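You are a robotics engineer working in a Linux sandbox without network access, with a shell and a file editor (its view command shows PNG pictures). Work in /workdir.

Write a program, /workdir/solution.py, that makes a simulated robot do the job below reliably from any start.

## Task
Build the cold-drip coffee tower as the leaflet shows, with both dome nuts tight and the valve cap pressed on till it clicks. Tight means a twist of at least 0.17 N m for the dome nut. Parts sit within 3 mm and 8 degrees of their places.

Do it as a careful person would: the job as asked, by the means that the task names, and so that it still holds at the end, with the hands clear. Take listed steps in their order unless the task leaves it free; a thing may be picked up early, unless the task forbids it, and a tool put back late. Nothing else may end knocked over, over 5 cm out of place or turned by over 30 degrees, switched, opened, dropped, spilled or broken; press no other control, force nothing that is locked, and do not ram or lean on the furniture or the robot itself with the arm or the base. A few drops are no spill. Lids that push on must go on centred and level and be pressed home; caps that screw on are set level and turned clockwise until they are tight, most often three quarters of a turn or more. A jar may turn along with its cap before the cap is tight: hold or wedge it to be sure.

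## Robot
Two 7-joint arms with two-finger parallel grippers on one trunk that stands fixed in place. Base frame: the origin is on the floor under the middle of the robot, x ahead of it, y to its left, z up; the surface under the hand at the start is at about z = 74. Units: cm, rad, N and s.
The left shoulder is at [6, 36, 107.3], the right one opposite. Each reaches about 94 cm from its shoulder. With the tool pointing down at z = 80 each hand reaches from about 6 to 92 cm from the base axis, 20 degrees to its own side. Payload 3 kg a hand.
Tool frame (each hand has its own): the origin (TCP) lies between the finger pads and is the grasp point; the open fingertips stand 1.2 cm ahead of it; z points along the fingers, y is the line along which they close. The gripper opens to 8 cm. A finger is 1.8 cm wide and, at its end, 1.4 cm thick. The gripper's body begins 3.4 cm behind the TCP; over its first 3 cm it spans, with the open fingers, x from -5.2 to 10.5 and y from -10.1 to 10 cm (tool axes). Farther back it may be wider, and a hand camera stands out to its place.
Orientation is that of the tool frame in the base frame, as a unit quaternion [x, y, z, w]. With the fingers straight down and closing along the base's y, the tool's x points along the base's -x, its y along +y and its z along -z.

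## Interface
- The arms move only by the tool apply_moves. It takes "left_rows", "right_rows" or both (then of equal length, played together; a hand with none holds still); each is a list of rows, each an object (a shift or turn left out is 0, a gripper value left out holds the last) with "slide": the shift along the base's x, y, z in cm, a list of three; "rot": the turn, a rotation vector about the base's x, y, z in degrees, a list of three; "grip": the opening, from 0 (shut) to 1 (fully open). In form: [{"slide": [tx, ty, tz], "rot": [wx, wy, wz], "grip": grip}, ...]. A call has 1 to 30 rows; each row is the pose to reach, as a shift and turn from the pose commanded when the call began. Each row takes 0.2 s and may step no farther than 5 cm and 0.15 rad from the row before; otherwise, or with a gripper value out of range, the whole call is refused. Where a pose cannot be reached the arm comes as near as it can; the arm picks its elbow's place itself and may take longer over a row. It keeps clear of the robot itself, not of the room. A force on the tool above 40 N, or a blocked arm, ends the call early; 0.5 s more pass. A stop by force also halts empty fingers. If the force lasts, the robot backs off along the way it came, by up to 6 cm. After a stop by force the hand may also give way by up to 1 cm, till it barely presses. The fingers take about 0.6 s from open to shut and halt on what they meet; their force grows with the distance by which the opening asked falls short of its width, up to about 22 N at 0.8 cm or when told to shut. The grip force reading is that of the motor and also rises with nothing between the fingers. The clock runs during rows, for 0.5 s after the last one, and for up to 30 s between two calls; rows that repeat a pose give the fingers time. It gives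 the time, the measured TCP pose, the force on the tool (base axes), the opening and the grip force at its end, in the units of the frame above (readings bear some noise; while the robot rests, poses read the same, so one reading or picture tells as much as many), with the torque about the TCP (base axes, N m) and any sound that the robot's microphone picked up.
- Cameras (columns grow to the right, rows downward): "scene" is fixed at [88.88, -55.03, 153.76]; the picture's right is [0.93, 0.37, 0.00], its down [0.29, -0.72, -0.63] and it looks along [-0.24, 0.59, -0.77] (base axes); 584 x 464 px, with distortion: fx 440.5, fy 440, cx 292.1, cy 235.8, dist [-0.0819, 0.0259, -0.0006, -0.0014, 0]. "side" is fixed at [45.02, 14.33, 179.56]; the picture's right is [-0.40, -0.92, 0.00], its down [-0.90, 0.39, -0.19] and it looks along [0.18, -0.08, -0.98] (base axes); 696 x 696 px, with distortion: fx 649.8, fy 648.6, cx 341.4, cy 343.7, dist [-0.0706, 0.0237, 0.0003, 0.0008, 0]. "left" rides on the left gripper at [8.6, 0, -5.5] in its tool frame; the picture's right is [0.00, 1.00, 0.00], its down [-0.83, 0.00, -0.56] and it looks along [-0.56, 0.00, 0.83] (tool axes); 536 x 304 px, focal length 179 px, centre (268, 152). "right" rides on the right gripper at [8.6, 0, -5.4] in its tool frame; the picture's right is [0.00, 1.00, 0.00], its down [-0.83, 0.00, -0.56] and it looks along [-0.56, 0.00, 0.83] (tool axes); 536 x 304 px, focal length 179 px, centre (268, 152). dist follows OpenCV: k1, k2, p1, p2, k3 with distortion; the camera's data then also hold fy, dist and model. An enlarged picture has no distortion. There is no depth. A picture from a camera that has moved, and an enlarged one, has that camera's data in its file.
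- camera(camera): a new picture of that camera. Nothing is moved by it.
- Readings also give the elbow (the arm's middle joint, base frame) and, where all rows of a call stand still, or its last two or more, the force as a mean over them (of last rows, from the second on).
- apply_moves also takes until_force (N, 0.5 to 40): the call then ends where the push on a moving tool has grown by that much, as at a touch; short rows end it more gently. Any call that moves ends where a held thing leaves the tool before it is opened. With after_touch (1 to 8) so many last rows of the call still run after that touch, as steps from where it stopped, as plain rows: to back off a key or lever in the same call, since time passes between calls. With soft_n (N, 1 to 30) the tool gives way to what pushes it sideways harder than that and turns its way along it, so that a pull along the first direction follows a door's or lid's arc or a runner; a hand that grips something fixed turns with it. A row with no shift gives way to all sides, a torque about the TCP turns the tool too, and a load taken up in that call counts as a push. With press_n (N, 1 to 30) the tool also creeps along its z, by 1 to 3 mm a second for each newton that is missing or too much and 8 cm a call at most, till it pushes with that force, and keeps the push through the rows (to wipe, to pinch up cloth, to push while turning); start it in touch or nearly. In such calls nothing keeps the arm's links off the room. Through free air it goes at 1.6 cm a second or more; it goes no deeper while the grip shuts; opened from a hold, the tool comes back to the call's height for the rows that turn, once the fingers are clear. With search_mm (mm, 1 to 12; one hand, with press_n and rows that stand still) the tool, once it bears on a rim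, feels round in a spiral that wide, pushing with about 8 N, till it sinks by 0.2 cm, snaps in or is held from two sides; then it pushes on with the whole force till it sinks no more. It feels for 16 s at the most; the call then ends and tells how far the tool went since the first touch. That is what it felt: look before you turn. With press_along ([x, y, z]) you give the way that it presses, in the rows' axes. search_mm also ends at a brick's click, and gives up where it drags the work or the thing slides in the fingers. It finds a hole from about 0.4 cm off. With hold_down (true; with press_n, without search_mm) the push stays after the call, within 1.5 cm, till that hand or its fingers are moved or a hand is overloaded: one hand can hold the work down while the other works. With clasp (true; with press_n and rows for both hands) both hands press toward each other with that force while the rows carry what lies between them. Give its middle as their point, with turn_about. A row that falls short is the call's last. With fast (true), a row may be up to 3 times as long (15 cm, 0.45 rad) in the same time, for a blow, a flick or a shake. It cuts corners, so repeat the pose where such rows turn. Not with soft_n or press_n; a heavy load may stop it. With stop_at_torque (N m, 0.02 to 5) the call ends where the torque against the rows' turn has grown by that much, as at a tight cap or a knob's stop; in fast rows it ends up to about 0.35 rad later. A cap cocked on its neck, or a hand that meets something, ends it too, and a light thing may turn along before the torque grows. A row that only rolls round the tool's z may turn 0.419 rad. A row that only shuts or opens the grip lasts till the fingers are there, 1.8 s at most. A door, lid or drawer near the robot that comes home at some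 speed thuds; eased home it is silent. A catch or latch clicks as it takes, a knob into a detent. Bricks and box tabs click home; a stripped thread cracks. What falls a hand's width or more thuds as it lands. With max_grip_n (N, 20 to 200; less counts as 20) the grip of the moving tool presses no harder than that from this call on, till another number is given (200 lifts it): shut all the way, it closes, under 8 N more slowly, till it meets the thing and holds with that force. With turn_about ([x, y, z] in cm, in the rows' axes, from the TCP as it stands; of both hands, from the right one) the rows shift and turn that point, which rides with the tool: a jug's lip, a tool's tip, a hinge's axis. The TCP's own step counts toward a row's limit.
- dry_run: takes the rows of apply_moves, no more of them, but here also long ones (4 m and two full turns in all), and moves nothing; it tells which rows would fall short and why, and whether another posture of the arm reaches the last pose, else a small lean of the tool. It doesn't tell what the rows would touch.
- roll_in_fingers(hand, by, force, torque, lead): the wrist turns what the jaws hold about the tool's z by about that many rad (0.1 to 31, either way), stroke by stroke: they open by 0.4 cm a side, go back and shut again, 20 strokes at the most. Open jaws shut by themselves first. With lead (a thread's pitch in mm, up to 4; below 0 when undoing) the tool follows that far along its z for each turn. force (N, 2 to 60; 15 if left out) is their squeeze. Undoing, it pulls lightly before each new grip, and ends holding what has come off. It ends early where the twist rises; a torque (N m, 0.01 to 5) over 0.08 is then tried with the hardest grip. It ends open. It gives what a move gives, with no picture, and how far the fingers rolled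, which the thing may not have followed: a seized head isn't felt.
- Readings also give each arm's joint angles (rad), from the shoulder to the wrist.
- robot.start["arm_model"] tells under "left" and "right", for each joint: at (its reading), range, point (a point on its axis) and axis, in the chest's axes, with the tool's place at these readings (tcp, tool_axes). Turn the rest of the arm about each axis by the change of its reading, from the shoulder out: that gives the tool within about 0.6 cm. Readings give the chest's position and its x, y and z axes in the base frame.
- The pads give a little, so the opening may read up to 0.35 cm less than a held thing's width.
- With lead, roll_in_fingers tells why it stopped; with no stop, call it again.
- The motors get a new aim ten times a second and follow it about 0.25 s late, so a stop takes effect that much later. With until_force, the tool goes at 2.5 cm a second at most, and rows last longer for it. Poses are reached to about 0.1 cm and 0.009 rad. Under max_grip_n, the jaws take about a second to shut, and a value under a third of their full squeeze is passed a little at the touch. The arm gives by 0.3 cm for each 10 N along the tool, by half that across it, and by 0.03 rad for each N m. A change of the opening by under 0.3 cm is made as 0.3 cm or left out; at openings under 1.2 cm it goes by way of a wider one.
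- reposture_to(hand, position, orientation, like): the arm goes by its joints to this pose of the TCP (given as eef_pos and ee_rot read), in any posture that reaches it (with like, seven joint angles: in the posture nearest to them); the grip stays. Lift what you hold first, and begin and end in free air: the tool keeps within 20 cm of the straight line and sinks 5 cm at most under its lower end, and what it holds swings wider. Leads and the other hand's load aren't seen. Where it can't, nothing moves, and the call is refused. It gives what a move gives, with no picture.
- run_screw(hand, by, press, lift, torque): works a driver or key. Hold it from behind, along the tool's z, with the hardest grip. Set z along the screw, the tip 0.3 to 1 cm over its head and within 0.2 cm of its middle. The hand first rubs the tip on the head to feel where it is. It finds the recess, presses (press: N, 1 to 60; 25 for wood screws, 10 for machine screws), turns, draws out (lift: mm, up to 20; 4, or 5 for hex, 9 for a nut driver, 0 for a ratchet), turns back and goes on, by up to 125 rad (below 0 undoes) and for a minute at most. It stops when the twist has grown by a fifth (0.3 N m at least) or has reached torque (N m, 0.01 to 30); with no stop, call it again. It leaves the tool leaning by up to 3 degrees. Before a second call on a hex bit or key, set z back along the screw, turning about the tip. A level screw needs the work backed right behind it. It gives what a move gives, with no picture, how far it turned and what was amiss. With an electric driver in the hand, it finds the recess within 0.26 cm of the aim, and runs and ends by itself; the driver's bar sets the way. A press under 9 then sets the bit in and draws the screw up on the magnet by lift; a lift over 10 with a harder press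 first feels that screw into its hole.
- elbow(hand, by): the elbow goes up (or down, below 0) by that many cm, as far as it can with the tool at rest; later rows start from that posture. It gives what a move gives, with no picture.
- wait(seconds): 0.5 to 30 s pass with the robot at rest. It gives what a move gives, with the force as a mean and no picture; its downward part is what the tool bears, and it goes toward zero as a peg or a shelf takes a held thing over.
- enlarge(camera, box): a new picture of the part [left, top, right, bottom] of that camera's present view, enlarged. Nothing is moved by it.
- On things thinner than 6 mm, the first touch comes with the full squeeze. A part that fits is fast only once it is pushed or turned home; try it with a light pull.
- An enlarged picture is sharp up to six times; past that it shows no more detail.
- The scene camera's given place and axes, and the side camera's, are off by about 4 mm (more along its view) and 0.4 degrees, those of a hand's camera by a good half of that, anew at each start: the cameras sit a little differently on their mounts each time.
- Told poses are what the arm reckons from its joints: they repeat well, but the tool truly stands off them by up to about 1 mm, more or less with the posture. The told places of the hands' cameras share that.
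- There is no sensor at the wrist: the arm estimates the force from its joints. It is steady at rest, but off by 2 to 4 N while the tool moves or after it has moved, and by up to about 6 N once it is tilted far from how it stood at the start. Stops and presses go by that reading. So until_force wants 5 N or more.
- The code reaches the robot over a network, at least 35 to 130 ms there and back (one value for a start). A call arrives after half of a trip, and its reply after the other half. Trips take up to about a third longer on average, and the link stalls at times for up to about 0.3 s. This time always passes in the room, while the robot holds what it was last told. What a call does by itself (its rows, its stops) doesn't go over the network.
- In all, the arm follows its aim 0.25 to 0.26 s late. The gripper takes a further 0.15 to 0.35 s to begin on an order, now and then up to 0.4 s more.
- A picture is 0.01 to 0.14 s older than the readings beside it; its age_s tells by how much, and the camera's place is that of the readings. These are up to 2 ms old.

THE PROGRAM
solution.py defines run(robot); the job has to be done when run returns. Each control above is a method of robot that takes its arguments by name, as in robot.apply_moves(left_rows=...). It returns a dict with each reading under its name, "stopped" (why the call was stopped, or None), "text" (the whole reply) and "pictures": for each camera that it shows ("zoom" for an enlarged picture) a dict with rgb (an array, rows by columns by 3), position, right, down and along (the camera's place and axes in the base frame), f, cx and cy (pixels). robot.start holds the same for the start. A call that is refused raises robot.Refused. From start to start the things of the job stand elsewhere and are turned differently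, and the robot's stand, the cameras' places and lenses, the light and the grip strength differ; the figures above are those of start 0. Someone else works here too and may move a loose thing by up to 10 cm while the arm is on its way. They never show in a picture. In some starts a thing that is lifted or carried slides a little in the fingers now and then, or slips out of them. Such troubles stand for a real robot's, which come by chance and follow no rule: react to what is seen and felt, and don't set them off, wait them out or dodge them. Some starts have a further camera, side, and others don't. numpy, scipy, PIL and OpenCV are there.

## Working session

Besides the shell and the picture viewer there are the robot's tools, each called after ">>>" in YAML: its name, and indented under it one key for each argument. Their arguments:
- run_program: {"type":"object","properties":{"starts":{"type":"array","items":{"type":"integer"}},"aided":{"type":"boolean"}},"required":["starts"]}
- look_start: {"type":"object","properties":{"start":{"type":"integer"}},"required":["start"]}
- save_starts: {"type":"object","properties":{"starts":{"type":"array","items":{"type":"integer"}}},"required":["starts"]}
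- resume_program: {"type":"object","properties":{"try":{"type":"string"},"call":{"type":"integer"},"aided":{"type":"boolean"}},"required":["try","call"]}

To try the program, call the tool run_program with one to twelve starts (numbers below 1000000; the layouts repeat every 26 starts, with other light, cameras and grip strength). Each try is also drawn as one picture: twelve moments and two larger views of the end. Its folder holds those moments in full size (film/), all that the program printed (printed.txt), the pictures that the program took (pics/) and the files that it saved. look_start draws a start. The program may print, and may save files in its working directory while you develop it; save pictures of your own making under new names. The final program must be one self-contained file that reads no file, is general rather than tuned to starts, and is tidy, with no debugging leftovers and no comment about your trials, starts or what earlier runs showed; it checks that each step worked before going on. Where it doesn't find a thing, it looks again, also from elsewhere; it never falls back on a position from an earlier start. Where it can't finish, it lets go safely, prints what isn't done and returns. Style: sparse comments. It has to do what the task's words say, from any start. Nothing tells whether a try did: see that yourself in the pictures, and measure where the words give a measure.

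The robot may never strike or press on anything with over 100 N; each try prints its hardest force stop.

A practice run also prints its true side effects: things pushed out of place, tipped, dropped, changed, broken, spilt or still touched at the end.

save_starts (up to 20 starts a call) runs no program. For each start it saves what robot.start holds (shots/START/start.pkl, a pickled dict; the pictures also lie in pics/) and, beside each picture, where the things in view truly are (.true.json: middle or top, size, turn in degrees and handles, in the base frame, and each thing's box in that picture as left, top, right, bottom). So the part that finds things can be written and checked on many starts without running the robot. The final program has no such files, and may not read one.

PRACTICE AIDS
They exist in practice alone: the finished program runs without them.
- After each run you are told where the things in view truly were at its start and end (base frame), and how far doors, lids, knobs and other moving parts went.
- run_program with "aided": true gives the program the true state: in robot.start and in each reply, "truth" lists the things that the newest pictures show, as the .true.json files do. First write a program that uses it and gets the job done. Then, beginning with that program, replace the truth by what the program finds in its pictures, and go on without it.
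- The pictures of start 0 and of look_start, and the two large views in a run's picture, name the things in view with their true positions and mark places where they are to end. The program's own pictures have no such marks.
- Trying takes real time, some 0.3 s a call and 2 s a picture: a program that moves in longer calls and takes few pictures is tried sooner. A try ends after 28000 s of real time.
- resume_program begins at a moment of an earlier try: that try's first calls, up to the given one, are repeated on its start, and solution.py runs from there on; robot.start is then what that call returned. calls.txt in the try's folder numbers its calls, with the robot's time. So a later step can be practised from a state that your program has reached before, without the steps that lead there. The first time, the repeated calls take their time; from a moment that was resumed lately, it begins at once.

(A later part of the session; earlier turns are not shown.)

```bash
cd /workdir; cat dev/p3_view.py dev/p4_find.py | head -c 29500
```

```text
# ---------------------------------------------------------------- pictures

def sample(image, uv):
    flat = np.ascontiguousarray(uv, np.float32).reshape(-1, 2)
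    rows = np.vstack([flat, np.zeros((1024 - len(flat) % 1024, 2), np.float32)]).reshape(-1, 1024, 2)
    values = cv2.remap(image, rows, None, cv2.INTER_LINEAR)
    return values.reshape((-1,) + image.shape[2:])[:len(flat)].reshape(uv.shape[:-1] + image.shape[2:])


def blur(image, sigma):
    return cv2.GaussianBlur(image, (0, 0), sigma)


def mosaic(wide, tiles):
    """Joins enlarged pictures, each brought to the exposure of the wide one."""
    (h, w), k = tiles[0]['rgb'].shape[:2], wide['f'] / tiles[0]['f']
    cx, cy = (max(tile[c] for tile in tiles) for c in ('cx', 'cy'))
    corners = [(round(cx - tile['cx']), round(cy - tile['cy'])) for tile in tiles]
    rgb = np.zeros((max(v for _, v in corners) + h, max(u for u, _ in corners) + w, 3), np.float32)
    for tile, (u, v) in zip(tiles, corners):
        to_wide = np.array([[k, 0, wide['cx'] - k * tile['cx']], [0, k, wide['cy'] - k * tile['cy']]])
        same = cv2.warpAffine(wide['rgb'], to_wide, (w, h), flags=cv2.WARP_INVERSE_MAP | cv2.INTER_LINEAR)
        rgb[v:v + h, u:u + w] = tile['rgb'] * np.median((same + 1.0) / (tile['rgb'] + 1.0), (0, 1))
    return dict(tiles[0], rgb=rgb, cx=cx, cy=cy)


# Mean and spread of each material's colour, against that of the wooden table.
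TONES = {
    'table': ((-0.08, 0.01, 0.0), (0.22, 0.07, 0.09)),
    'white': ((0.1, -0.3, 0.55), (0.45, 0.15, 0.18)),
    'grain': ((-0.15, -0.19, 0.38), (0.25, 0.09, 0.12)),
    'glass': ((-0.22, -0.2, 0.38), (0.2, 0.12, 0.2)),
    'black': ((-0.9, -0.28, 0.58), (0.35, 0.15, 0.25)),
    'dark': ((-0.95, 0.2, 0.15), (0.4, 0.18, 0.3)),
    'oak': ((-0.45, 0.2, 0.0), (0.3, 0.1, 0.13)),
    'brass': ((-0.4, 0.26, -0.85), (0.4, 0.2, 0.35)),
    'green': ((-0.65, -0.42, 0.2), (0.3, 0.14, 0.17)),
    'blue': ((-0.6, -0.62, 1.1), (0.3, 0.22, 0.3)),
    'red': ((-0.75, 0.45, 0.1), (0.35, 0.25, 0.35)),
}
WOOD = np.array([0.56, -0.83], np.float32)


def likeness(image, mean, spread):
    return np.exp(-0.5 * np.sum(np.square((image - np.float32(mean)) / np.float32(spread)), -1))


class View:
    """A picture as log brightness and two log colour ratios, with its camera."""

    def __init__(self, picture, mount=np.eye(4), screens=()):
        red, green, blue = np.moveaxis(np.log(picture['rgb'].astype(np.float32) + 16), 2, 0)
        self.image = np.dstack([green, 2 * (red - green), 2 * (blue - green)])
        self.told = pose(picture['position'], np.array([picture[k] for k in ('right', 'down', 'along')]).T)
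        self.T = self.told @ mount
        self.f, self.centre = picture['f'], np.array([picture['cx'], picture['cy']]) - 0.5
        self.size = np.array(self.image.shape[1::-1])
        self.screens, self.cache = screens, {}

    @property
    def eye(self):
        return self.T[:3, 3]

    def project(self, points):
        local = (points - self.eye) @ self.T[:3, :3]
        return self.centre + self.f * local[..., :2] / np.maximum(local[..., 2:], 1e-3)

    def shows(self, uv, margin=3):
        return np.all((uv > margin) & (uv < self.size - 1 - margin), -1)

    def scale(self, point):
        return self.f / max((point - self.eye) @ self.T[:3, 2], 1e-3)

    def on_plane(self, uv, z):
        rays = np.insert((uv - self.centre) / self.f, 2, 1, -1) @ self.T[:3, :3].T
        return self.eye + rays * (z - self.eye[2]) / np.minimum(rays[..., 2:], -1e-3)

    def smooth(self, sigma):
        if sigma not in self.cache:
            self.cache[sigma] = blur(self.image, sigma)
        return self.cache[sigma]

    def tone(self, name):
        """How much each pixel looks like that material rather than like the table."""
        if 'even' not in self.cache:
            small = cv2.resize(self.image, None, fx=1 / 8, fy=1 / 8, interpolation=cv2.INTER_AREA)
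            weight = likeness(small[..., 1:], WOOD, 0.12)[..., None] + 1e-6
            table = overall = np.sum(small * weight, (0, 1)) / weight.sum()
            for _ in range(4):
                weight = likeness(small - table, (0.1, 0, 0), (0.3, 0.09, 0.12))[..., None]
                table = (blur(small * weight, self.f / 70) + 0.03 * overall) / (
                    blur(weight, self.f / 70)[..., None] + 0.03)
            self.cache['even'] = self.smooth(1.4) - cv2.resize(table, tuple(self.size))
            self.cache['table'] = likeness(self.cache['even'], *TONES['table'])
        if name not in self.cache:
            like = likeness(self.cache['even'], *TONES[name])
            self.cache[name] = like / (like + self.cache['table'] + 0.06)
        return self.cache[name]

    def cover(self, bodies):
        """For each pixel, the height of the topmost of these bodies there."""
        heights = np.zeros(self.size[::-1], np.float32)
        hulls = [(body.hull(s, grow=0.1), body) for body in list(bodies) + list(self.screens) for s in body.solids]
        for points, body in sorted(hulls, key=lambda pair: pair[0][:, 2].max()):
            if ((points - self.eye) @ self.T[:3, 2]).min() > 1:
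                outline = cv2.convexHull(np.round(self.project(points)).astype(np.int32))
                cv2.fillConvexPoly(heights, outline, 0.0 if body.kind == 'leaflet' else points[:, 2].max())
        return heights

    def edges(self, body, others, step):
        """The body's edges that this picture shows, with their pixels and normals in the picture."""
        points, out, tone, outline = body.edges(self.eye, step)
        uv = self.project(points)
        keep = self.shows(uv)
        for other, grow in [(o, -0.04) for o in others] + [(o, 0.15) for o in self.screens]:
            keep &= ~other.hides(self.eye, points, grow)
        along = np.cross(out, unit(points - self.eye))
        tangent = unit(self.project(points + 0.01 * along) - uv)
        normal = tangent[:, ::-1] * (1, -1)
        normal *= np.sign(np.sum(normal * (self.project(points + 0.01 * out) - uv), 1, keepdims=True))
        return points[keep], uv[keep], normal[keep], tone[keep], outline[keep]

    def slopes(self, uv, normal, reach, sigma):
        """Strength of the colour change along each normal, pixel by pixel."""
        steps = np.arange(-reach - 1, reach + 2)
        line = uv[:, None] + steps[:, None] * normal[:, None]
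        side = 1.5 * normal[:, None, ::-1] * (1, -1)
        values = sum(sample(self.smooth(sigma), np.clip(line + k * side, 0, self.size - 1)) for k in (-1, 0, 1)) / 3
        return np.linalg.norm(values[:, 2:] - values[:, :-2], axis=2) * sigma


def nearest_edges(slopes, guess, width):
    """Per line: where the most telling edge near the guess lies, and how far to trust it."""
    reach = slopes.shape[1] // 2
    steps = np.arange(1 - reach, reach)
    left, middle, right = slopes[:, :-2], slopes[:, 1:-1], slopes[:, 2:]
    strength = middle ** 2 / (middle ** 2 + 0.09 ** 2) * ((middle >= left) & (middle > right))
    where = steps + 0.5 * (left - right) / np.minimum(left - 2 * middle + right, -1e-6)
    trust = strength * np.exp(-0.5 * ((where - guess[:, None]) / width[:, None]) ** 2)
    best = np.arange(len(slopes)), np.argmax(trust * (1 + middle), 1)
    return where[best], trust[best]


def pixel_rates(view, points, normal, motions):
    """How far edge points move along their normals for each motion (turn, shift about the origin)."""
    moved = points[None] + 1e-3 * (np.cross(motions[:, None, :3], points[None]) + motions[:, None, 3:])
    return 1e3 * np.sum((view.project(moved) - view.project(points)) * normal, 2).T


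def motions_at(point, turns=(), shifts=()):
    """Small motions, each one standard deviation long: turns in degrees about the point, and shifts."""
    return np.array([np.r_[np.radians(w), np.cross(point, np.radians(w))] for w in turns]
                    + [np.r_[0, 0, 0, d] for d in shifts])


def moved_by(T, motion):
    steps = 8
    step = pose(motion[3:] / steps + np.cross(motion[:3], motion[3:]) / (2 * steps ** 2),
                Rotation.from_rotvec(motion[:3] / steps).as_matrix())
    return np.linalg.matrix_power(step, steps) @ T


def solve_edges(rates, slopes, scale, start, reach):
    """Robust fit of the motions to the edges; the motions count in standard deviations."""
    step = np.zeros(rates.shape[1])
    for width in np.geomspace(reach, 0.035, 7):
        width = np.maximum(width * scale, 0.8)
        where, trust = nearest_edges(slopes, rates @ step, width)
        weight = trust / np.maximum(0.12 * scale, 1.5 * width) ** 2
        normal = rates.T @ (rates * weight[:, None]) + np.eye(len(step))
        step = np.linalg.solve(normal, rates.T @ (weight * where) - start)
    return step, trust


def fit(bodies, views, others, motions, reach=0.25):
    """Moves the bodies as one till their edges lie on those in the pictures. Gives the share that does."""
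    total, share = np.zeros(len(motions)), 0.0
    for reach in (reach, min(reach, 0.12)):
        rows = []
        for view, body in product(views, bodies):
            scale = view.scale(body.centre)
            points, uv, normal, _, _ = view.edges(body, others + [b for b in bodies if b is not body], 0.2)
            if len(points):
                slopes = view.slopes(uv, normal, 30, 1.4 if scale > 25 else 0.9)
                rows.append((pixel_rates(view, points, normal, motions), slopes, np.full(len(points), scale)))
        if not rows:
            return 0.0
        step, trust = solve_edges(*(np.concatenate(part) for part in zip(*rows)), total, reach)
        total, share = total + step, trust.mean()
        for body in bodies:
            body.T = moved_by(body.T, step @ motions)
    return share


def calibrate(base, views, others):
    """Finds how a camera sits on its mount from views of the base."""
    mount, total = np.eye(4), np.zeros(10)
    own = motions_at(np.zeros(3), 0.1 * np.eye(3), 0.08 * np.eye(3))
    motions = motions_at(base.centre, [Z], [0.6 * X, 0.6 * Y, 0.03 * Z])
    for reach in (0.5, 0.25, 0.1):
        rows = []
        for view in views:
            view.T, scale = view.told @ mount, view.scale(base.centre)
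            points, uv, normal, _, _ = view.edges(base, others, 0.3)
            turns, shifts = own[:, :3] @ view.T[:3, :3].T, own[:, 3:] @ view.T[:3, :3].T
            both = np.vstack([motions, -np.c_[turns, shifts + np.cross(view.eye, turns)]])
            rows.append((pixel_rates(view, points, normal, both), view.slopes(uv, normal, 30, 1.0),
                         np.full(len(points), scale)))
        step, trust = solve_edges(*(np.concatenate(part) for part in zip(*rows)), total, reach)
        total += step
        base.T, mount = moved_by(base.T, step[:4] @ motions), mount @ moved_by(np.eye(4), step[4:] @ own)
    return mount, trust.mean()


# ---------------------------------------------------------------- finding things

CELL = 0.4
WORKTOP = (34, 106, -56, 58)
# The ways in which things are first looked for: roll, pitch and height over the table.
UPRIGHT = ((0, 0, 0),)
VESSEL_RESTS = ((0, 0, 0.4), (0, 55, 0), (0, 90, 0))
USUAL_RESTS = {'glass': VESSEL_RESTS, 'tank': VESSEL_RESTS, 'leaflet': ((0, -60, 0),),
               'shelf': ((0, 0, 0), (0, 0, 1.4), (0, 8, 0), (20, 0, 0))}


class Stack:
    """What several views show on level planes over a part of the table: materials and edges."""
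    MARGIN = 80

    def __init__(self, views, known, box):
        self.views, self.covers, self.cache = views, [view.cover(known) for view in views], {}
        self.corner = np.array([box[0], box[2]], float)
        self.shape = int((box[1] - box[0]) / CELL), int((box[3] - box[2]) / CELL)

    def level(self, view, image, z, outside=0):
        plane = view.T[:3, :3].T @ np.array([CELL * Y, CELL * X, np.r_[self.corner, z] - view.eye]).T
        to_pixels = np.vstack([view.f * plane[:2] + np.outer(view.centre, plane[2]), plane[2]])
        return cv2.warpPerspective(image, to_pixels, self.shape[::-1], borderValue=outside,
                                   flags=cv2.WARP_INVERSE_MAP | cv2.INTER_LINEAR)

    def layer(self, tone, z):
        if (tone, z) not in self.cache:
            total, count = 0, np.zeros(self.shape, np.float32)
            for view, cover in zip(self.views, self.covers):
                seen = cv2.erode(np.uint8(self.level(view, cover, z, 999) < z - 0.1), None)
                if tone == 'edge':
                    down, across = np.gradient(self.level(view, view.smooth(2.0), z), axis=(0, 1))
                    value = np.sum(np.square(down + 1j * across), 2)
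                    value /= np.abs(value) + 0.07 ** 2
                else:
                    value = self.level(view, view.tone(tone), z)
                total, count = total + value * seen, count + seen
            self.cache[tone, z] = np.pad(total / np.maximum(count, 1.2), self.MARGIN)
        return self.cache[tone, z]

    def match(self, T, marks):
        """For every shift over the table, how well all that marks a thing shows."""
        total = 0
        for tone, share, points, weights in marks:
            if tone == 'edge':
                weights = np.square(weights @ T[:2, :3].T @ (1, -1j)) / len(weights)
            score = 0
            for (x, y, z), weight in zip(carry(T, points).tolist(), weights.tolist()):
                i, j = self.MARGIN + round(x / CELL), self.MARGIN + round(y / CELL)
                score += weight * self.layer(tone, round(2 * z) / 2)[i:i + self.shape[0], j:j + self.shape[1]]
            total += share * np.sqrt(np.maximum(score.real, 0))
        return np.square(total / sum(mark[1] for mark in marks))


def marks_of(kind):
    """A thing's upper edges, and points just inside and outside it that should and should not have its colour."""
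    marks = []
    for s in SHAPES[kind]:
        if s.tone and s.edges:
            share = np.sqrt((s.a + s.b) * max(s.z1 - s.z0, 2.0)).item()
            xy, normal = (part[::2 if s.r == s.a else 1] for part in s.rim(2.0))
            zs = np.arange(s.z1 - min(0.25, (s.z1 - s.z0) / 2), s.z0, -2.5)
            inset = 0.05 if s.tone in RINGS else min(0.45, 0.6 * s.a)
            points = np.array([[*p, z] for offset in (-inset, 0.8) for p in xy + offset * normal for z in zs])
            marks.append((s.tone, share, points, np.repeat([2, -2], len(points) // 2) / len(points)))
            if s.a > 2 and not s.clear:
                xy, normal = np.hstack([rim.rim(2.0) for rim in (s,) + s.holes])
                marks.append(('edge', 2 * share, np.insert(xy, 2, s.z1, 1), np.insert(normal, 2, 0, 1)))
    return marks


def resting(kind, rest, yaw):
    """The thing at rest on the table, with its middle over the origin."""
    roll, pitch, lift = rest
    body = Body(kind, pose(R=spin(Z, yaw) @ spin(Y, pitch) @ spin(X, roll)))
    lowest = min(body.hull(s)[:, 2].min() for s in body.solids if s.tone)
    return body.at(shifted(body.T, np.r_[-body.centre[:2], TABLE + lift - lowest]))


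def candidates(kind, stack, rests, count):
    marks, found = marks_of(kind), []
    for rest in rests:
        if kind in ROUND:
            yaws = np.arange(0, 360, 15) if rest[1] % 180 else [0]
        else:
            yaws = np.arange(0, 360 if any(rest[:2]) or kind == 'full rack' else 180, 6)
        bodies = [resting(kind, rest, yaw) for yaw in (np.arange(-24, 25, 3) if kind == 'leaflet' else yaws)]
        scores = np.array([stack.match(body.T, marks) for body in bodies])
        best = scores.max(0)
        for i, j in np.argwhere((best == cv2.dilate(best, np.ones((9, 9)))) & (best > 0.06)):
            body = bodies[scores[:, i, j].argmax()]
            found.append((best[i, j], body.at(shifted(body.T, np.r_[stack.corner + CELL * np.array([i, j]), 0]))))
    found.sort(key=lambda pair: -pair[0])
    return [body for score, body in found[:count] if score > 0.4 * found[0][0]]


def freedom(body, rough=1.0):
    """The motions that a thing on the table may need, to come from a guess to its true pose."""
    along, across = body.T[:3, 2], body.T[:3, 1]
    if body.kind == 'shelf':
        turns, rise = [5 * Z, 6 * body.T[:3, 0], 3 * across], 0.6
    elif angle(along, Z) > 20 and body.kind != 'leaflet':
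        turns, rise = [8 * Z, 4 * unit(np.cross(along, Z) + 1e-6 * X)], 0.3
    else:
        turns, rise = [] if body.kind in ROUND else [4 * Z], 0.4 if body.kind in ('glass', 'tank') else 0.1
    return motions_at(body.centre, rough * np.array(turns), rough * np.array([0.5 * X, 0.5 * Y, rise * Z]))


def merit(body, views, others):
    """How well the pictures bear the body out, by its edges and its colours: about 1 where it truly is."""
    edges, colours, ring = [], [], [0.0]
    for view in views:
        scale = view.scale(body.centre)
        points, uv, normal, tones, outline = view.edges(body, others, 0.3)
        slopes = view.slopes(uv, normal, 8, 1.4 if scale > 25 else 0.9)
        edges += list(nearest_edges(slopes, np.zeros(len(uv)), np.full(len(uv), max(0.07 * scale, 1.0)))[1])
        for tone in set(tones) - {''}:
            if tone in RINGS:
                ring.append(np.mean(sample(view.tone(tone), (uv - 0.2 * scale * normal)[tones == tone])))
            else:
                inside, outside = (sample(view.tone(tone), uv + way * scale * normal) for way in (-0.3, 0.3))
                colours += list((inside - outside)[outline & (tones == tone)])
    if not colours:
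        return 0.0
    seen = min(1.0, len(edges) / len(body.edges(views[0].eye, 0.3)[0]))
    ringed = min(1.0, 0.3 + 3 * max(ring)) if any(s.tone in RINGS for s in body.solids) else 1.0
    return seen * ringed * (np.mean(edges) + 0.7 * np.mean(colours))


def refit(body, views, others, rough=1.0):
    """Fits a thing on the table to the nearest views that show it, and gives its merit."""
    near = sorted((view for view in views if view.shows(view.project(body.centre), -20 * body.radius)),
                  key=lambda view: np.linalg.norm(view.eye - body.centre))[:4]
    for reach in (0.5, 0.3):
        fit([body], near, others, freedom(body, rough), reach)
    return merit(body, near, others)


def search(kind, views, known, box=WORKTOP, rests=None, count=7):
    """The likeliest poses of a thing that is none of the known ones, best first, each with its merit."""
    found = []
    for body in candidates(kind, Stack(views, known, box), rests or USUAL_RESTS.get(kind, UPRIGHT), count):
        others = [o for o in known if np.linalg.norm(o.centre - body.centre) < o.radius + body.radius + 12]
        worth = refit(body, views, others)
        if all(o.distance(body.centre) > 0.3 for o in others):
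            found.append((worth, body))
    return sorted(found, key=lambda pair: -pair[0])


def clutter_map(views, known):
    """For each cell of the table, the distance to the nearest thing on it that is not known."""
    stack, inner = Stack(views, [], WORKTOP), slice(Stack.MARGIN, -Stack.MARGIN)
    cells = np.insert(stack.corner + CELL * np.moveaxis(np.indices(stack.shape), 0, -1), 2, TABLE + 0.5, -1)
    marked = (stack.layer('table', TABLE + 0.5) < 0.15) | (np.abs(stack.layer('edge', TABLE + 1.5)) > 0.55)
    marked = marked[inner, inner].copy()
    for body in known:
        if body.kind != 'shelf':
            marked &= body.distance(cells) > 1.5 + 0.25 * body.height
    marked = cv2.morphologyEx(np.uint8(marked), cv2.MORPH_OPEN, np.ones((2, 2)))
    return CELL * cv2.distanceTransform(1 - marked, cv2.DIST_L2, 3)
```

```bash
cd /workdir; cat dev/p5_arm.py dev/p6_plan.py dev/p7_rig.py | head -c 29800
```

```text
# ---------------------------------------------------------------- the arms

EASY_POSTURE = np.array([0.0, 0.0, 0.0, 2.2, 0.0, 1.0, -0.6])


class Arm:
    """Joint model of one arm, for many postures at once."""

    def __init__(self, start, hand):
        model = start['arm_model'][hand]
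        chest = pose(start['chest position'], np.array(start['chest axes']).T)
        self.at, (self.low, self.high) = np.array(model['at']), np.array(model['range']).T
        self.points, self.axes = carry(chest, model['point']), unit(np.array(model['axis']) @ chest[:3, :3].T)
        self.tool = chest @ pose(model['tcp'], np.array(model['tool_axes']).T)
        self.cross = np.array([np.cross(np.eye(3), axis) for axis in self.axes])
        side = 1 if hand == 'left' else -1
        self.home = pose((40, 46 * side, 112), spin(Z, -50 * side) @ DOWN)
        self.home_joints = self.follow(self.home[None], EASY_POSTURE[None], 30)[0]

    def chain(self, q):
        """Tool poses, and the points and axes of the joints."""
        R, p, points, axes = np.tile(np.eye(3), (len(q), 1, 1)), np.zeros((len(q), 3)), [], []
        for point, axis, K, turn in zip(self.points, self.axes, self.cross, (q - self.at).T[..., None, None]):
            points.append(R @ point + p)
            axes.append(R @ axis)
            R = R @ (np.eye(3) + np.sin(turn) * K + (1 - np.cos(turn)) * (K @ K))
            p = points[-1] - R @ point
        return pose(p, R) @ self.tool, np.stack(points, 1), np.stack(axes, 1)

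    def follow(self, T, q, rounds):
        """Joints that bring the tool to the poses T, going on from q as the arm itself would."""
        for _ in range(rounds):
            tool, points, axes = self.chain(q)
            shift, turn = difference(tool, T)
            error = np.c_[shift / 30, turn]
            error *= np.minimum(1, 0.4 / (np.linalg.norm(error, axis=1, keepdims=True) + 1e-9))
            J = np.concatenate([np.cross(axes, tool[:, None, :3, 3] - points) / 30, axes], 2)
            dq = J @ np.linalg.solve(np.swapaxes(J, 1, 2) @ J + 0.002 * np.eye(6), error[..., None])
            q = np.clip(q + dq[..., 0], self.low, self.high)
        return q

    def ease(self, T, q):
        """How far the joints stay from their limits and from a stretched arm; below 0 where T is not reached."""
        shift, turn = difference(self.chain(q)[0], T)
        room = np.minimum(np.minimum(q - self.low, self.high - q).min(1) - 0.08, q[:, 3] - 0.68)
        return np.where(np.linalg.norm(np.c_[shift, 30 * turn], axis=1) < 0.3, room, -1.0)

    def balls(self, q):
        """Centres and radii of balls that cover the arm from above the elbow down to the flange."""
        tool, points, axes = self.chain(q)
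        shoulder, elbow, wrist = points[:, 1], points[:, 3], points[:, 4]
        flange = tool[:, :3, 3] - 20.7 * tool[:, :3, 2]
        centres = [(shoulder + elbow) / 2] + [elbow + k * (wrist - elbow) for k in np.linspace(0, 1, 7)]
        centres += [wrist + k * axes[:, 5] for k in (-4.5, 4.5)] + [(wrist + flange) / 2]
        centres += [flange + k * tool[:, :3, 2] for k in (-4, 0, 4)]
        return np.stack(centres, 1), np.array([8.5] * 3 + [8.0] * 3 + [7.5, 6.5, 6.5, 6.5, 6.0, 5.8, 5.5, 5.3])

    def all_balls(self, q, opening):
        (centres, radii), hand = self.balls(q[None]), hand_balls(opening)
        return np.vstack([np.c_[centres[0], radii], np.c_[carry(self.chain(q[None])[0][0], hand[:, :3]), hand[:, 3]]])

    def from_home(self, T):
        q, (shift, turn) = np.tile(self.home_joints, (len(T), 1)), difference(self.home, T)
        for share in np.linspace(0, 1, 8)[1:]:
            R = Rotation.from_rotvec(share * turn).as_matrix() @ self.home[:3, :3]
            q = self.follow(pose(self.home[:3, 3] + share * shift, R), q, 1 if share < 1 else 6)
        return q

    def rate(self, T, scene, opening, rise, least=0.2, sight=True):
        """The cost of working at each pose, with room to come in along the fingers and to rise; and the joints."""
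        balls, cost, joints = hand_balls(opening), np.full(len(T), np.inf), np.zeros((len(T), 7))
        near = np.linalg.norm(backed(T, 20.7)[:, :3, 3] - self.points[1], axis=1) < 81
        keep = np.flatnonzero(near & (Scene([]).clearance(carry(T, balls[:, :3]), balls[:, 3]) > least))
        gap, ease = np.full((2, len(T)), 9.0)
        for k, at in enumerate((T, backed(T, BACK_OFF / 2), backed(T, BACK_OFF), shifted(T, rise * Z))):
            if len(keep):
                gap[keep] = np.minimum(gap[keep], scene.clearance(carry(at[keep], balls[:, :3]), balls[:, 3]))
                keep = keep[gap[keep] > least]
            if len(keep) and k != 1:
                q = self.follow(at[keep], joints[keep], 4) if k else self.from_home(at[keep])
                joints[keep] = joints[keep] if k else q
                ease[keep] = np.minimum(ease[keep], self.ease(at[keep], q))
                gap[keep] = np.minimum(gap[keep], scene.clearance(*self.balls(q)))
                keep = keep[(gap[keep] > least) & (ease[keep] > 0)]
        lean, slope = angle(T[keep, :3, 2], -Z), 90 - angle(T[keep, :3, :3] @ CAMERA_AXIS, -Z)
        cost[keep] = ((lean / 25) ** 1.5 + 0.4 / gap[keep] + 4 * np.maximum(0.35 - ease[keep], 0)
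                      + sight * (np.maximum(35 - slope, 0) / 12 + np.maximum(slope - 72, 0) / 15)
                      + 3 * scene.cluttered(carry(T[keep], balls[:, :3]), balls[:, 3]))
        return cost, joints

    def sweep(self, q, path, scene, balls):
        """For each pose of a path that begins at q: the ease of the joints and the gap to the scene."""
        joints = np.array(list(accumulate(path, lambda q, T: self.follow(T[None], q, 2), initial=q[None]))[1:])[:, 0]
        gap = np.minimum(scene.clearance(carry(path, balls[:, :3]), balls[:, 3]), scene.clearance(*self.balls(joints)))
        return self.ease(path, joints), gap

    def raised(self, T, z, nearer):
        """The pose brought up to a height and toward the shoulder, at least as far as the reach demands."""
        T = shifted(T, max(z - T[2, 3], 0) * Z)
        wrist = backed(T, 20.7)[:3, 3] - self.points[1]
        span = np.sqrt(max(67 ** 2 - wrist[2] ** 2, 0)) + 8.8 * max(-T[2, 2], 0)
        return shifted(T, -max(np.hypot(*wrist[:2]) - span, nearer) * unit(wrist * (1, 1, 0)))

    def route(self, q, start, goal, scene, balls):
        """Poses that lead to the goal clear of the scene."""
        ends = scene.clearance(carry(np.array([start, goal]), balls[:, :3]), balls[:, 3])
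        low, options = min(start[2, 3], goal[2, 3]), [[goal]]
        for z, nearer in product((low + 5, low + 11, low + 18, 112, 120, 128), (0, 10, 20)):
            first, last = self.raised(start, z, nearer), self.raised(goal, z, nearer)
            options += [[first, last, goal], [first, goal], [last, goal]]
            if nearer:
                options += [[self.raised(start, z, 0), first, last, self.raised(goal, z, 0), goal]]
        paths = [densely(start, option, 2.0, 0.1) for option in options]
        best, widest = None, min(0.3, ends.min() - 0.1)
        for k in np.argsort([len(path) + 3 * len(option) for path, option in zip(paths, options)]):
            away = [np.linalg.norm(paths[k][:, :3, 3] - T[:3, 3], axis=1) for T in (start, goal)]
            slack = 2.5 - np.minimum(2.5, np.min(ends[:, None] + 0.2 * np.array(away), 0))
            if np.min(scene.clearance(carry(paths[k], balls[:, :3]), balls[:, 3]) + slack) > widest:
                ease, gap = self.sweep(q, paths[k], scene, balls)
                if ease.min() > -0.07 and gap.min() > min(0.2, ends.min() - 0.1) and np.min(gap + slack) > widest:
                    best, widest = options[k], np.min(gap + slack)
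            if widest > 2.2:
                break
        if best is None:
            raise Trouble('no clear way')
        return best


def other(hand):
    return HANDS[1 - HANDS.index(hand)]


def hand_balls(opening):
    """Balls that cover the gripper with its camera, in the tool frame: x, y, z, radius."""
    w, balls = opening / 2, []
    for side in (1, -1):
        balls += [(x, side * (w + 0.72), z, 0.72) for x in (-0.2, 0.2) for z in (0.5, -0.4)]
        balls += [(x, side * (w + y), 1.2, 0.0) for x in (-0.85, 0.85) for y in (0.05, 1.3)]
        balls += [(0, side * (w + 1.1), -1.5, 0.95), (0, side * (w + 1.45), -2.6, 1.1)]
    balls += [(x, y, -4.5, 1.0) for x in (-1.4, 0, 1.4) for y in np.linspace(-9, 9, 13) if x or abs(y) < 3.1]
    balls += [(0, y, z, 2.9) for y in np.linspace(-7.6, 7.6, 5) for z in (-6.5, -9.5, -12.0)]
    balls += [(-3.8, y, z, 1.8) for y in (-0.5, 0.5) for z in (-5.5, -7.0)]
    balls += [(8.9, y, -6.6, 2.6) for y in (-0.9, 0.9)] + [(7.5, 0, -9.5, 2.6), (4.5, 0, -12, 2.8)]
    return np.array(balls)


def hand_body(T, opening):
    """The fingers, as far as they hide things from the hand's camera."""
    w = opening / 2
    return Body('hand', T @ pose(-3.4 * Z), tuple(solid for side in (1, -1) for solid in (
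        block(0.95, 0.78, 2.3, 4.7, '', y=side * (w + 0.72)), block(1.1, 1.3, 0, 2.3, '', y=side * (w + 1.35)))))


class Scene:
    """What a hand has to keep clear of."""

    def __init__(self, bodies, balls=np.zeros((0, 4)), clutter=None):
        self.bodies, self.balls, self.clutter = bodies, balls, clutter

    def room(self, points):
        """How far points are, over the table, from the low things that are no part of the kit."""
        if self.clutter is None:
            return np.full(points.shape[:-1], 9.0)
        return sample(self.clutter, (points[..., 1::-1] - (WORKTOP[2], WORKTOP[0])) / CELL)

    def cluttered(self, centres, radii):
        gaps = np.hypot(self.room(centres), np.maximum(centres[..., 2] - TABLE - 2.2, 0)) - radii
        return np.maximum(0.5 - gaps.min(-1), 0)

    def clearance(self, centres, radii):
        """The least gap for each of several sets of balls, counted up to 3 cm."""
        gaps = np.minimum(centres[..., 2] - radii - TABLE + 0.15, 3.0)
        radii = np.broadcast_to(radii, gaps.shape)
        for body in self.bodies:
            near = np.sum(np.square(centres - body.centre), -1) < np.square(body.radius + radii + 3)
            if near.any():
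                gaps[near] = np.minimum(gaps[near], body.distance(centres[near]) - radii[near])
        for ball in np.array_split(self.balls, len(self.balls) // 6) if len(self.balls) else ():
            middle = ball[:, :3].mean(0)
            reach = np.max(np.linalg.norm(ball[:, :3] - middle, axis=1) + ball[:, 3]) + 4
            near = np.sum(np.square(centres - middle), -1) < np.square(reach + radii)
            apart = cdist(centres[near], ball[:, :3]) - ball[:, 3] - 0.8
            gaps[near] = np.minimum(gaps[near], apart.min(1) - radii[near])
        return gaps.min(-1)


# ---------------------------------------------------------------- planning

BACK_OFF, LIFT = 6.0, 4.5
FEW_PITCHES = (0, 10, -10, 20, -20)
ALL_PITCHES = FEW_PITCHES + tuple(sign * pitch for pitch in range(30, 121, 15) for sign in (1, -1))


def backed(T, by):
    return T @ pose(-by * Z)


def densely(start, poses, step, turn=0.13, eased=False):
    """Poses in small steps along straight legs."""
    path = []
    for T in poses:
        shift, rotation = difference(start, T)
        count = int((1.5 if eased else 1) * max(np.linalg.norm(shift) / step, np.linalg.norm(rotation) / turn)) + 1
        share = np.arange(1, count + 1) / count
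        path += list(between(start, T, share ** 2 * (3 - 2 * share) if eased else share))
        start = T


@cache
def holds_of(kind, pitches):
    """Tool poses in a part's frame, by way of holding it and by turn round it, and the cost of each way."""
    grip, body, ways, costs = GRIPS[kind], Body(kind, np.eye(4)), [], []
    palm = np.array([ball for ball in hand_balls(grip.width) if ball[2] < -4])
    for (rank, height), offset, pitch in product(enumerate(grip.heights), grip.offsets, pitches):
        for back in (0, 0.45, 0.8) if abs(pitch) >= 30 and body.height > 5 else (0,):
            T = backed(pose((offset, 0, height), spin(Y, pitch) @ DOWN), back)
            if np.min(body.distance(carry(T, palm[:, :3])) - palm[:, 3]) > 0.3:
                ways.append(T)
                costs.append(0.4 * rank + back + abs(offset) / 3)
    turns = np.arange(0, 360, 15 if kind in ROUND else 180 if kind == 'shelf' else 90)
    return pose(R=spin(Z, turns)) @ np.array(ways)[:, None], np.array(costs)


class Site:
    """A part where it lies or is to go, with what each hold on it costs there."""

    def __init__(self, arms, part, scene, rise=LIFT):
        self.arms, self.part, self.scene, self.rise, self.cache = arms, part, scene, rise, {}

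    def rate(self, hand, pitches, scene):
        holds, grip = holds_of(self.part.kind, pitches)[0], GRIPS[self.part.kind]
        cost, q = self.arms[hand].rate((self.part.T @ holds).reshape(-1, 4, 4), scene, grip.width + grip.gap, self.rise)
        return cost.reshape(holds.shape[:2]), q[:, 6].reshape(holds.shape[:2])

    def ratings(self, hand, pitches):
        """The costs, and the wrist's roll, by way of holding and by turn."""
        if (hand, pitches) not in self.cache:
            idle = self.arms[other(hand)]
            scene = Scene(self.scene.bodies, idle.all_balls(idle.home_joints, 8.0), self.scene.clutter)
            self.cache[hand, pitches] = self.rate(hand, pitches, scene)
        return self.cache[hand, pitches]


class NutSite(Site):
    """A nut's seat, where one hand turns in strokes while the other steadies the post from the side."""

    def __init__(self, arms, part, scene, rise, post):
        super().__init__(arms, part, scene, rise)
        self.post, self.steady = post, {}

    def rate(self, hand, pitches, scene):
        helper = self.arms[other(hand)]
        holds = np.array([pose(height * Z, spin(Z, turn) @ spin(Y, pitch) @ DOWN) for height, turn, pitch
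                          in product((3.5, 5), range(0, 360, 90), (90, -90, 75, -75, 60, -60))])
        costs, q = helper.rate(self.post.T @ holds, self.scene, 3.2, 0.5, sight=False)
        shape = holds_of('nut', pitches)[0].shape[:2]
        best = np.full(shape, np.inf), np.zeros(shape)
        for k in np.argsort(costs)[:min(10, np.isfinite(costs).sum())]:
            cost, roll = super().rate(hand, pitches, Scene(scene.bodies, helper.all_balls(q[k], 3.2)))
            linked = np.isfinite(cost) & np.isfinite(np.roll(cost, 1, 1)) & (np.abs(roll - np.roll(roll, 1, 1)) < 1)
            stroke = sum(np.cumprod([np.roll(linked, way * n + min(way, 0), 1) for n in range(shape[1])], 0).sum(0)
                         for way in (1, -1))
            cost = np.where(stroke >= 3, cost + 14 / np.maximum(stroke, 1) + (costs[k] - 5) / 3, np.inf)
            if cost.min() < best[0].min():
                best, self.steady[hand, pitches] = (cost, roll), holds[k]
        return best


@dataclass
class Transfer:
    """A way to carry a part: the tool's pose on the part, and the part's pose at the end."""
    cost: float
    hand: str
    pitches: tuple
    hold: np.ndarray
    end: np.ndarray


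def transfers(source, goal, good=6.0):
    """The ways to bring a part from one site to another, best first."""
    found = []
    for pitches in (FEW_PITCHES, ALL_PITCHES):
        holds, own = holds_of(source.part.kind, pitches)
        for hand in HANDS:
            pick, roll = source.ratings(hand, pitches)
            if not np.isfinite(pick).any():
                continue
            place, last_roll = goal.ratings(hand, pitches)
            roll = np.abs(roll[:, :, None] - last_roll[:, None])
            cost = own[:, None, None] + pick[:, :, None] + place[:, None] + np.where(roll < 2.7, roll / 6, np.inf)
            for way in np.argsort(cost.min((1, 2)))[:4]:
                i, j = np.unravel_index(cost[way].argmin(), cost[way].shape)
                end = goal.part.T @ holds[way, j] @ inverse(holds[way, i])
                found.append(Transfer(cost[way, i, j], hand, pitches, holds[way, i], end))
        found = sorted((t for t in found if np.isfinite(t.cost)), key=lambda t: t.cost)
        if found and found[0].cost < good:
            break
    return found


def price(ways):
    return ways[0].cost if ways else np.inf


def vantages(arm, point, distance, scene, pitches=(0, 20, -20, 40, -40)):
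    """Tool poses from which the camera looks at a point, best first."""
    R = np.array([spin(Z, yaw) @ spin(Y, pitch) @ DOWN for pitch in pitches for yaw in range(0, 360, 20)])
    T = pose(point - R @ (CAMERA_AT + distance * CAMERA_AXIS), R)
    cost, _ = arm.rate(T, scene, 8.0, 0.0, least=1.5)
    return T[np.argsort(cost)[:np.isfinite(cost).sum()]]


# ---------------------------------------------------------------- the robot

class Rig:
    """The robot's readings, moves and pictures."""

    def __init__(self, robot):
        self.robot, self.now, self.sounds = robot, dict(robot.start), ''
        self.arms = {hand: Arm(robot.start, hand) for hand in HANDS}
        self.mounts = {hand: np.eye(4) for hand in HANDS}
        self.lenses = {hand: View(self.call('camera', camera=hand)['pictures'][hand]) for hand in HANDS}
        self.cameras = {hand: inverse(self.tool(hand)) @ self.lenses[hand].told for hand in HANDS}

    def call(self, name, **arguments):
        try:
            reply = getattr(self.robot, name)(**arguments)
        except self.robot.Refused as refusal:
            raise Trouble(f'{name} was refused: {refusal}')
        self.now.update(reply)
        self.sounds += str(reply.get('heard', ''))
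        return reply

    def tool(self, hand):
        return pose(self.now[hand + '_eef_pos'], Rotation.from_quat(self.now[hand + '_ee_rot']).as_matrix())

    def joints(self, hand):
        return np.array(self.now[hand + '_joint angles'])

    def width(self, hand):
        return self.now[hand + '_gripper_width']

    def play(self, paths, opening=None, **options):
        """Leads each hand along its poses. Tells whether a touch or twist that was asked for ended it."""
        grip = {} if opening is None else {'grip': min(opening / 8, 1.0)}
        for first in range(0, max(map(len, paths.values())), 30):
            rows = {hand + '_rows': [
                {'slide': shift.tolist(), 'rot': np.degrees(turn).tolist(), **grip}
                for shift, turn in zip(*difference(self.tool(hand), path[first:first + 30]))]
                for hand, path in paths.items()}
            stopped = self.call('apply_moves', **rows, **options)['stopped']
            if stopped and options and 'asked' in stopped:
                return True
            if stopped:
                raise Trouble(stopped)
        return False

    def move(self, hand, T, opening=None, step=4.5):
        self.play({hand: densely(self.tool(hand), [T], step, eased=True)}, opening)
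        if np.linalg.norm(difference(self.tool(hand), T)[0]) > 1.5:
            raise Trouble(f'the {hand} hand fell short')

    def move_both(self, goals):
        count = max(len(densely(self.tool(hand), [T], 4.5, eased=True)) for hand, T in goals.items())
        share = np.arange(1, count + 1) / count
        self.play({hand: between(self.tool(hand), T, share ** 2 * (3 - 2 * share)) for hand, T in goals.items()})

    def settle(self, hand, T):
        for _ in range(3):
            shift, turn = difference(self.tool(hand), T)
            if np.linalg.norm(shift) > 0.05 or np.linalg.norm(turn) > 0.005:
                self.move(hand, T, step=1.5)

    def feel(self, hand, T, force, step=0.3):
        """Goes slowly toward the pose. Tells whether something was met on the way."""
        return self.play({hand: densely(self.tool(hand), [T], step)}, until_force=force)

    def jaws(self, hand, opening):
        self.call('apply_moves', **{hand + '_rows': [{'grip': min(opening / 8, 1.0)}]})
        return self.width(hand)

    def reposture(self, hand):
        arm = self.arms[hand]
        self.call('reposture_to', hand=hand, position=arm.home[:3, 3].tolist(), like=arm.home_joints.tolist(),
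                  orientation=Rotation.from_matrix(arm.home[:3, :3]).as_quat().tolist())

    def enlarge(self, hand, box):
        return self.call('enlarge', camera=hand, box=[float(edge) for edge in box])['pictures']['zoom']

    def view(self, hand, picture):
        return View(picture, self.mounts[hand], [hand_body(self.tool(hand), self.width(hand))])

    def look(self, hand, points):
        """An enlarged view that takes in the points, as far as the camera does."""
        lens = self.lenses[hand]
        lens.T = self.tool(hand) @ self.cameras[hand]
        uv, margin = lens.project(points), 1.2 * min(lens.scale(points.mean(0)), 20)
        box = np.r_[np.clip(uv.min(0) - margin, 0, lens.size - 40), np.clip(uv.max(0) + margin, 40, lens.size)]
        return self.view(hand, self.enlarge(hand, box))

    def panorama(self, hand):
        wide = self.call('camera', camera=hand)['pictures'][hand]
        tiles = [self.enlarge(hand, (u, v, u + 178, v + 101)) for u in (90, 268) for v in (0, 101)]
        return self.view(hand, mosaic(wide, tiles))
```

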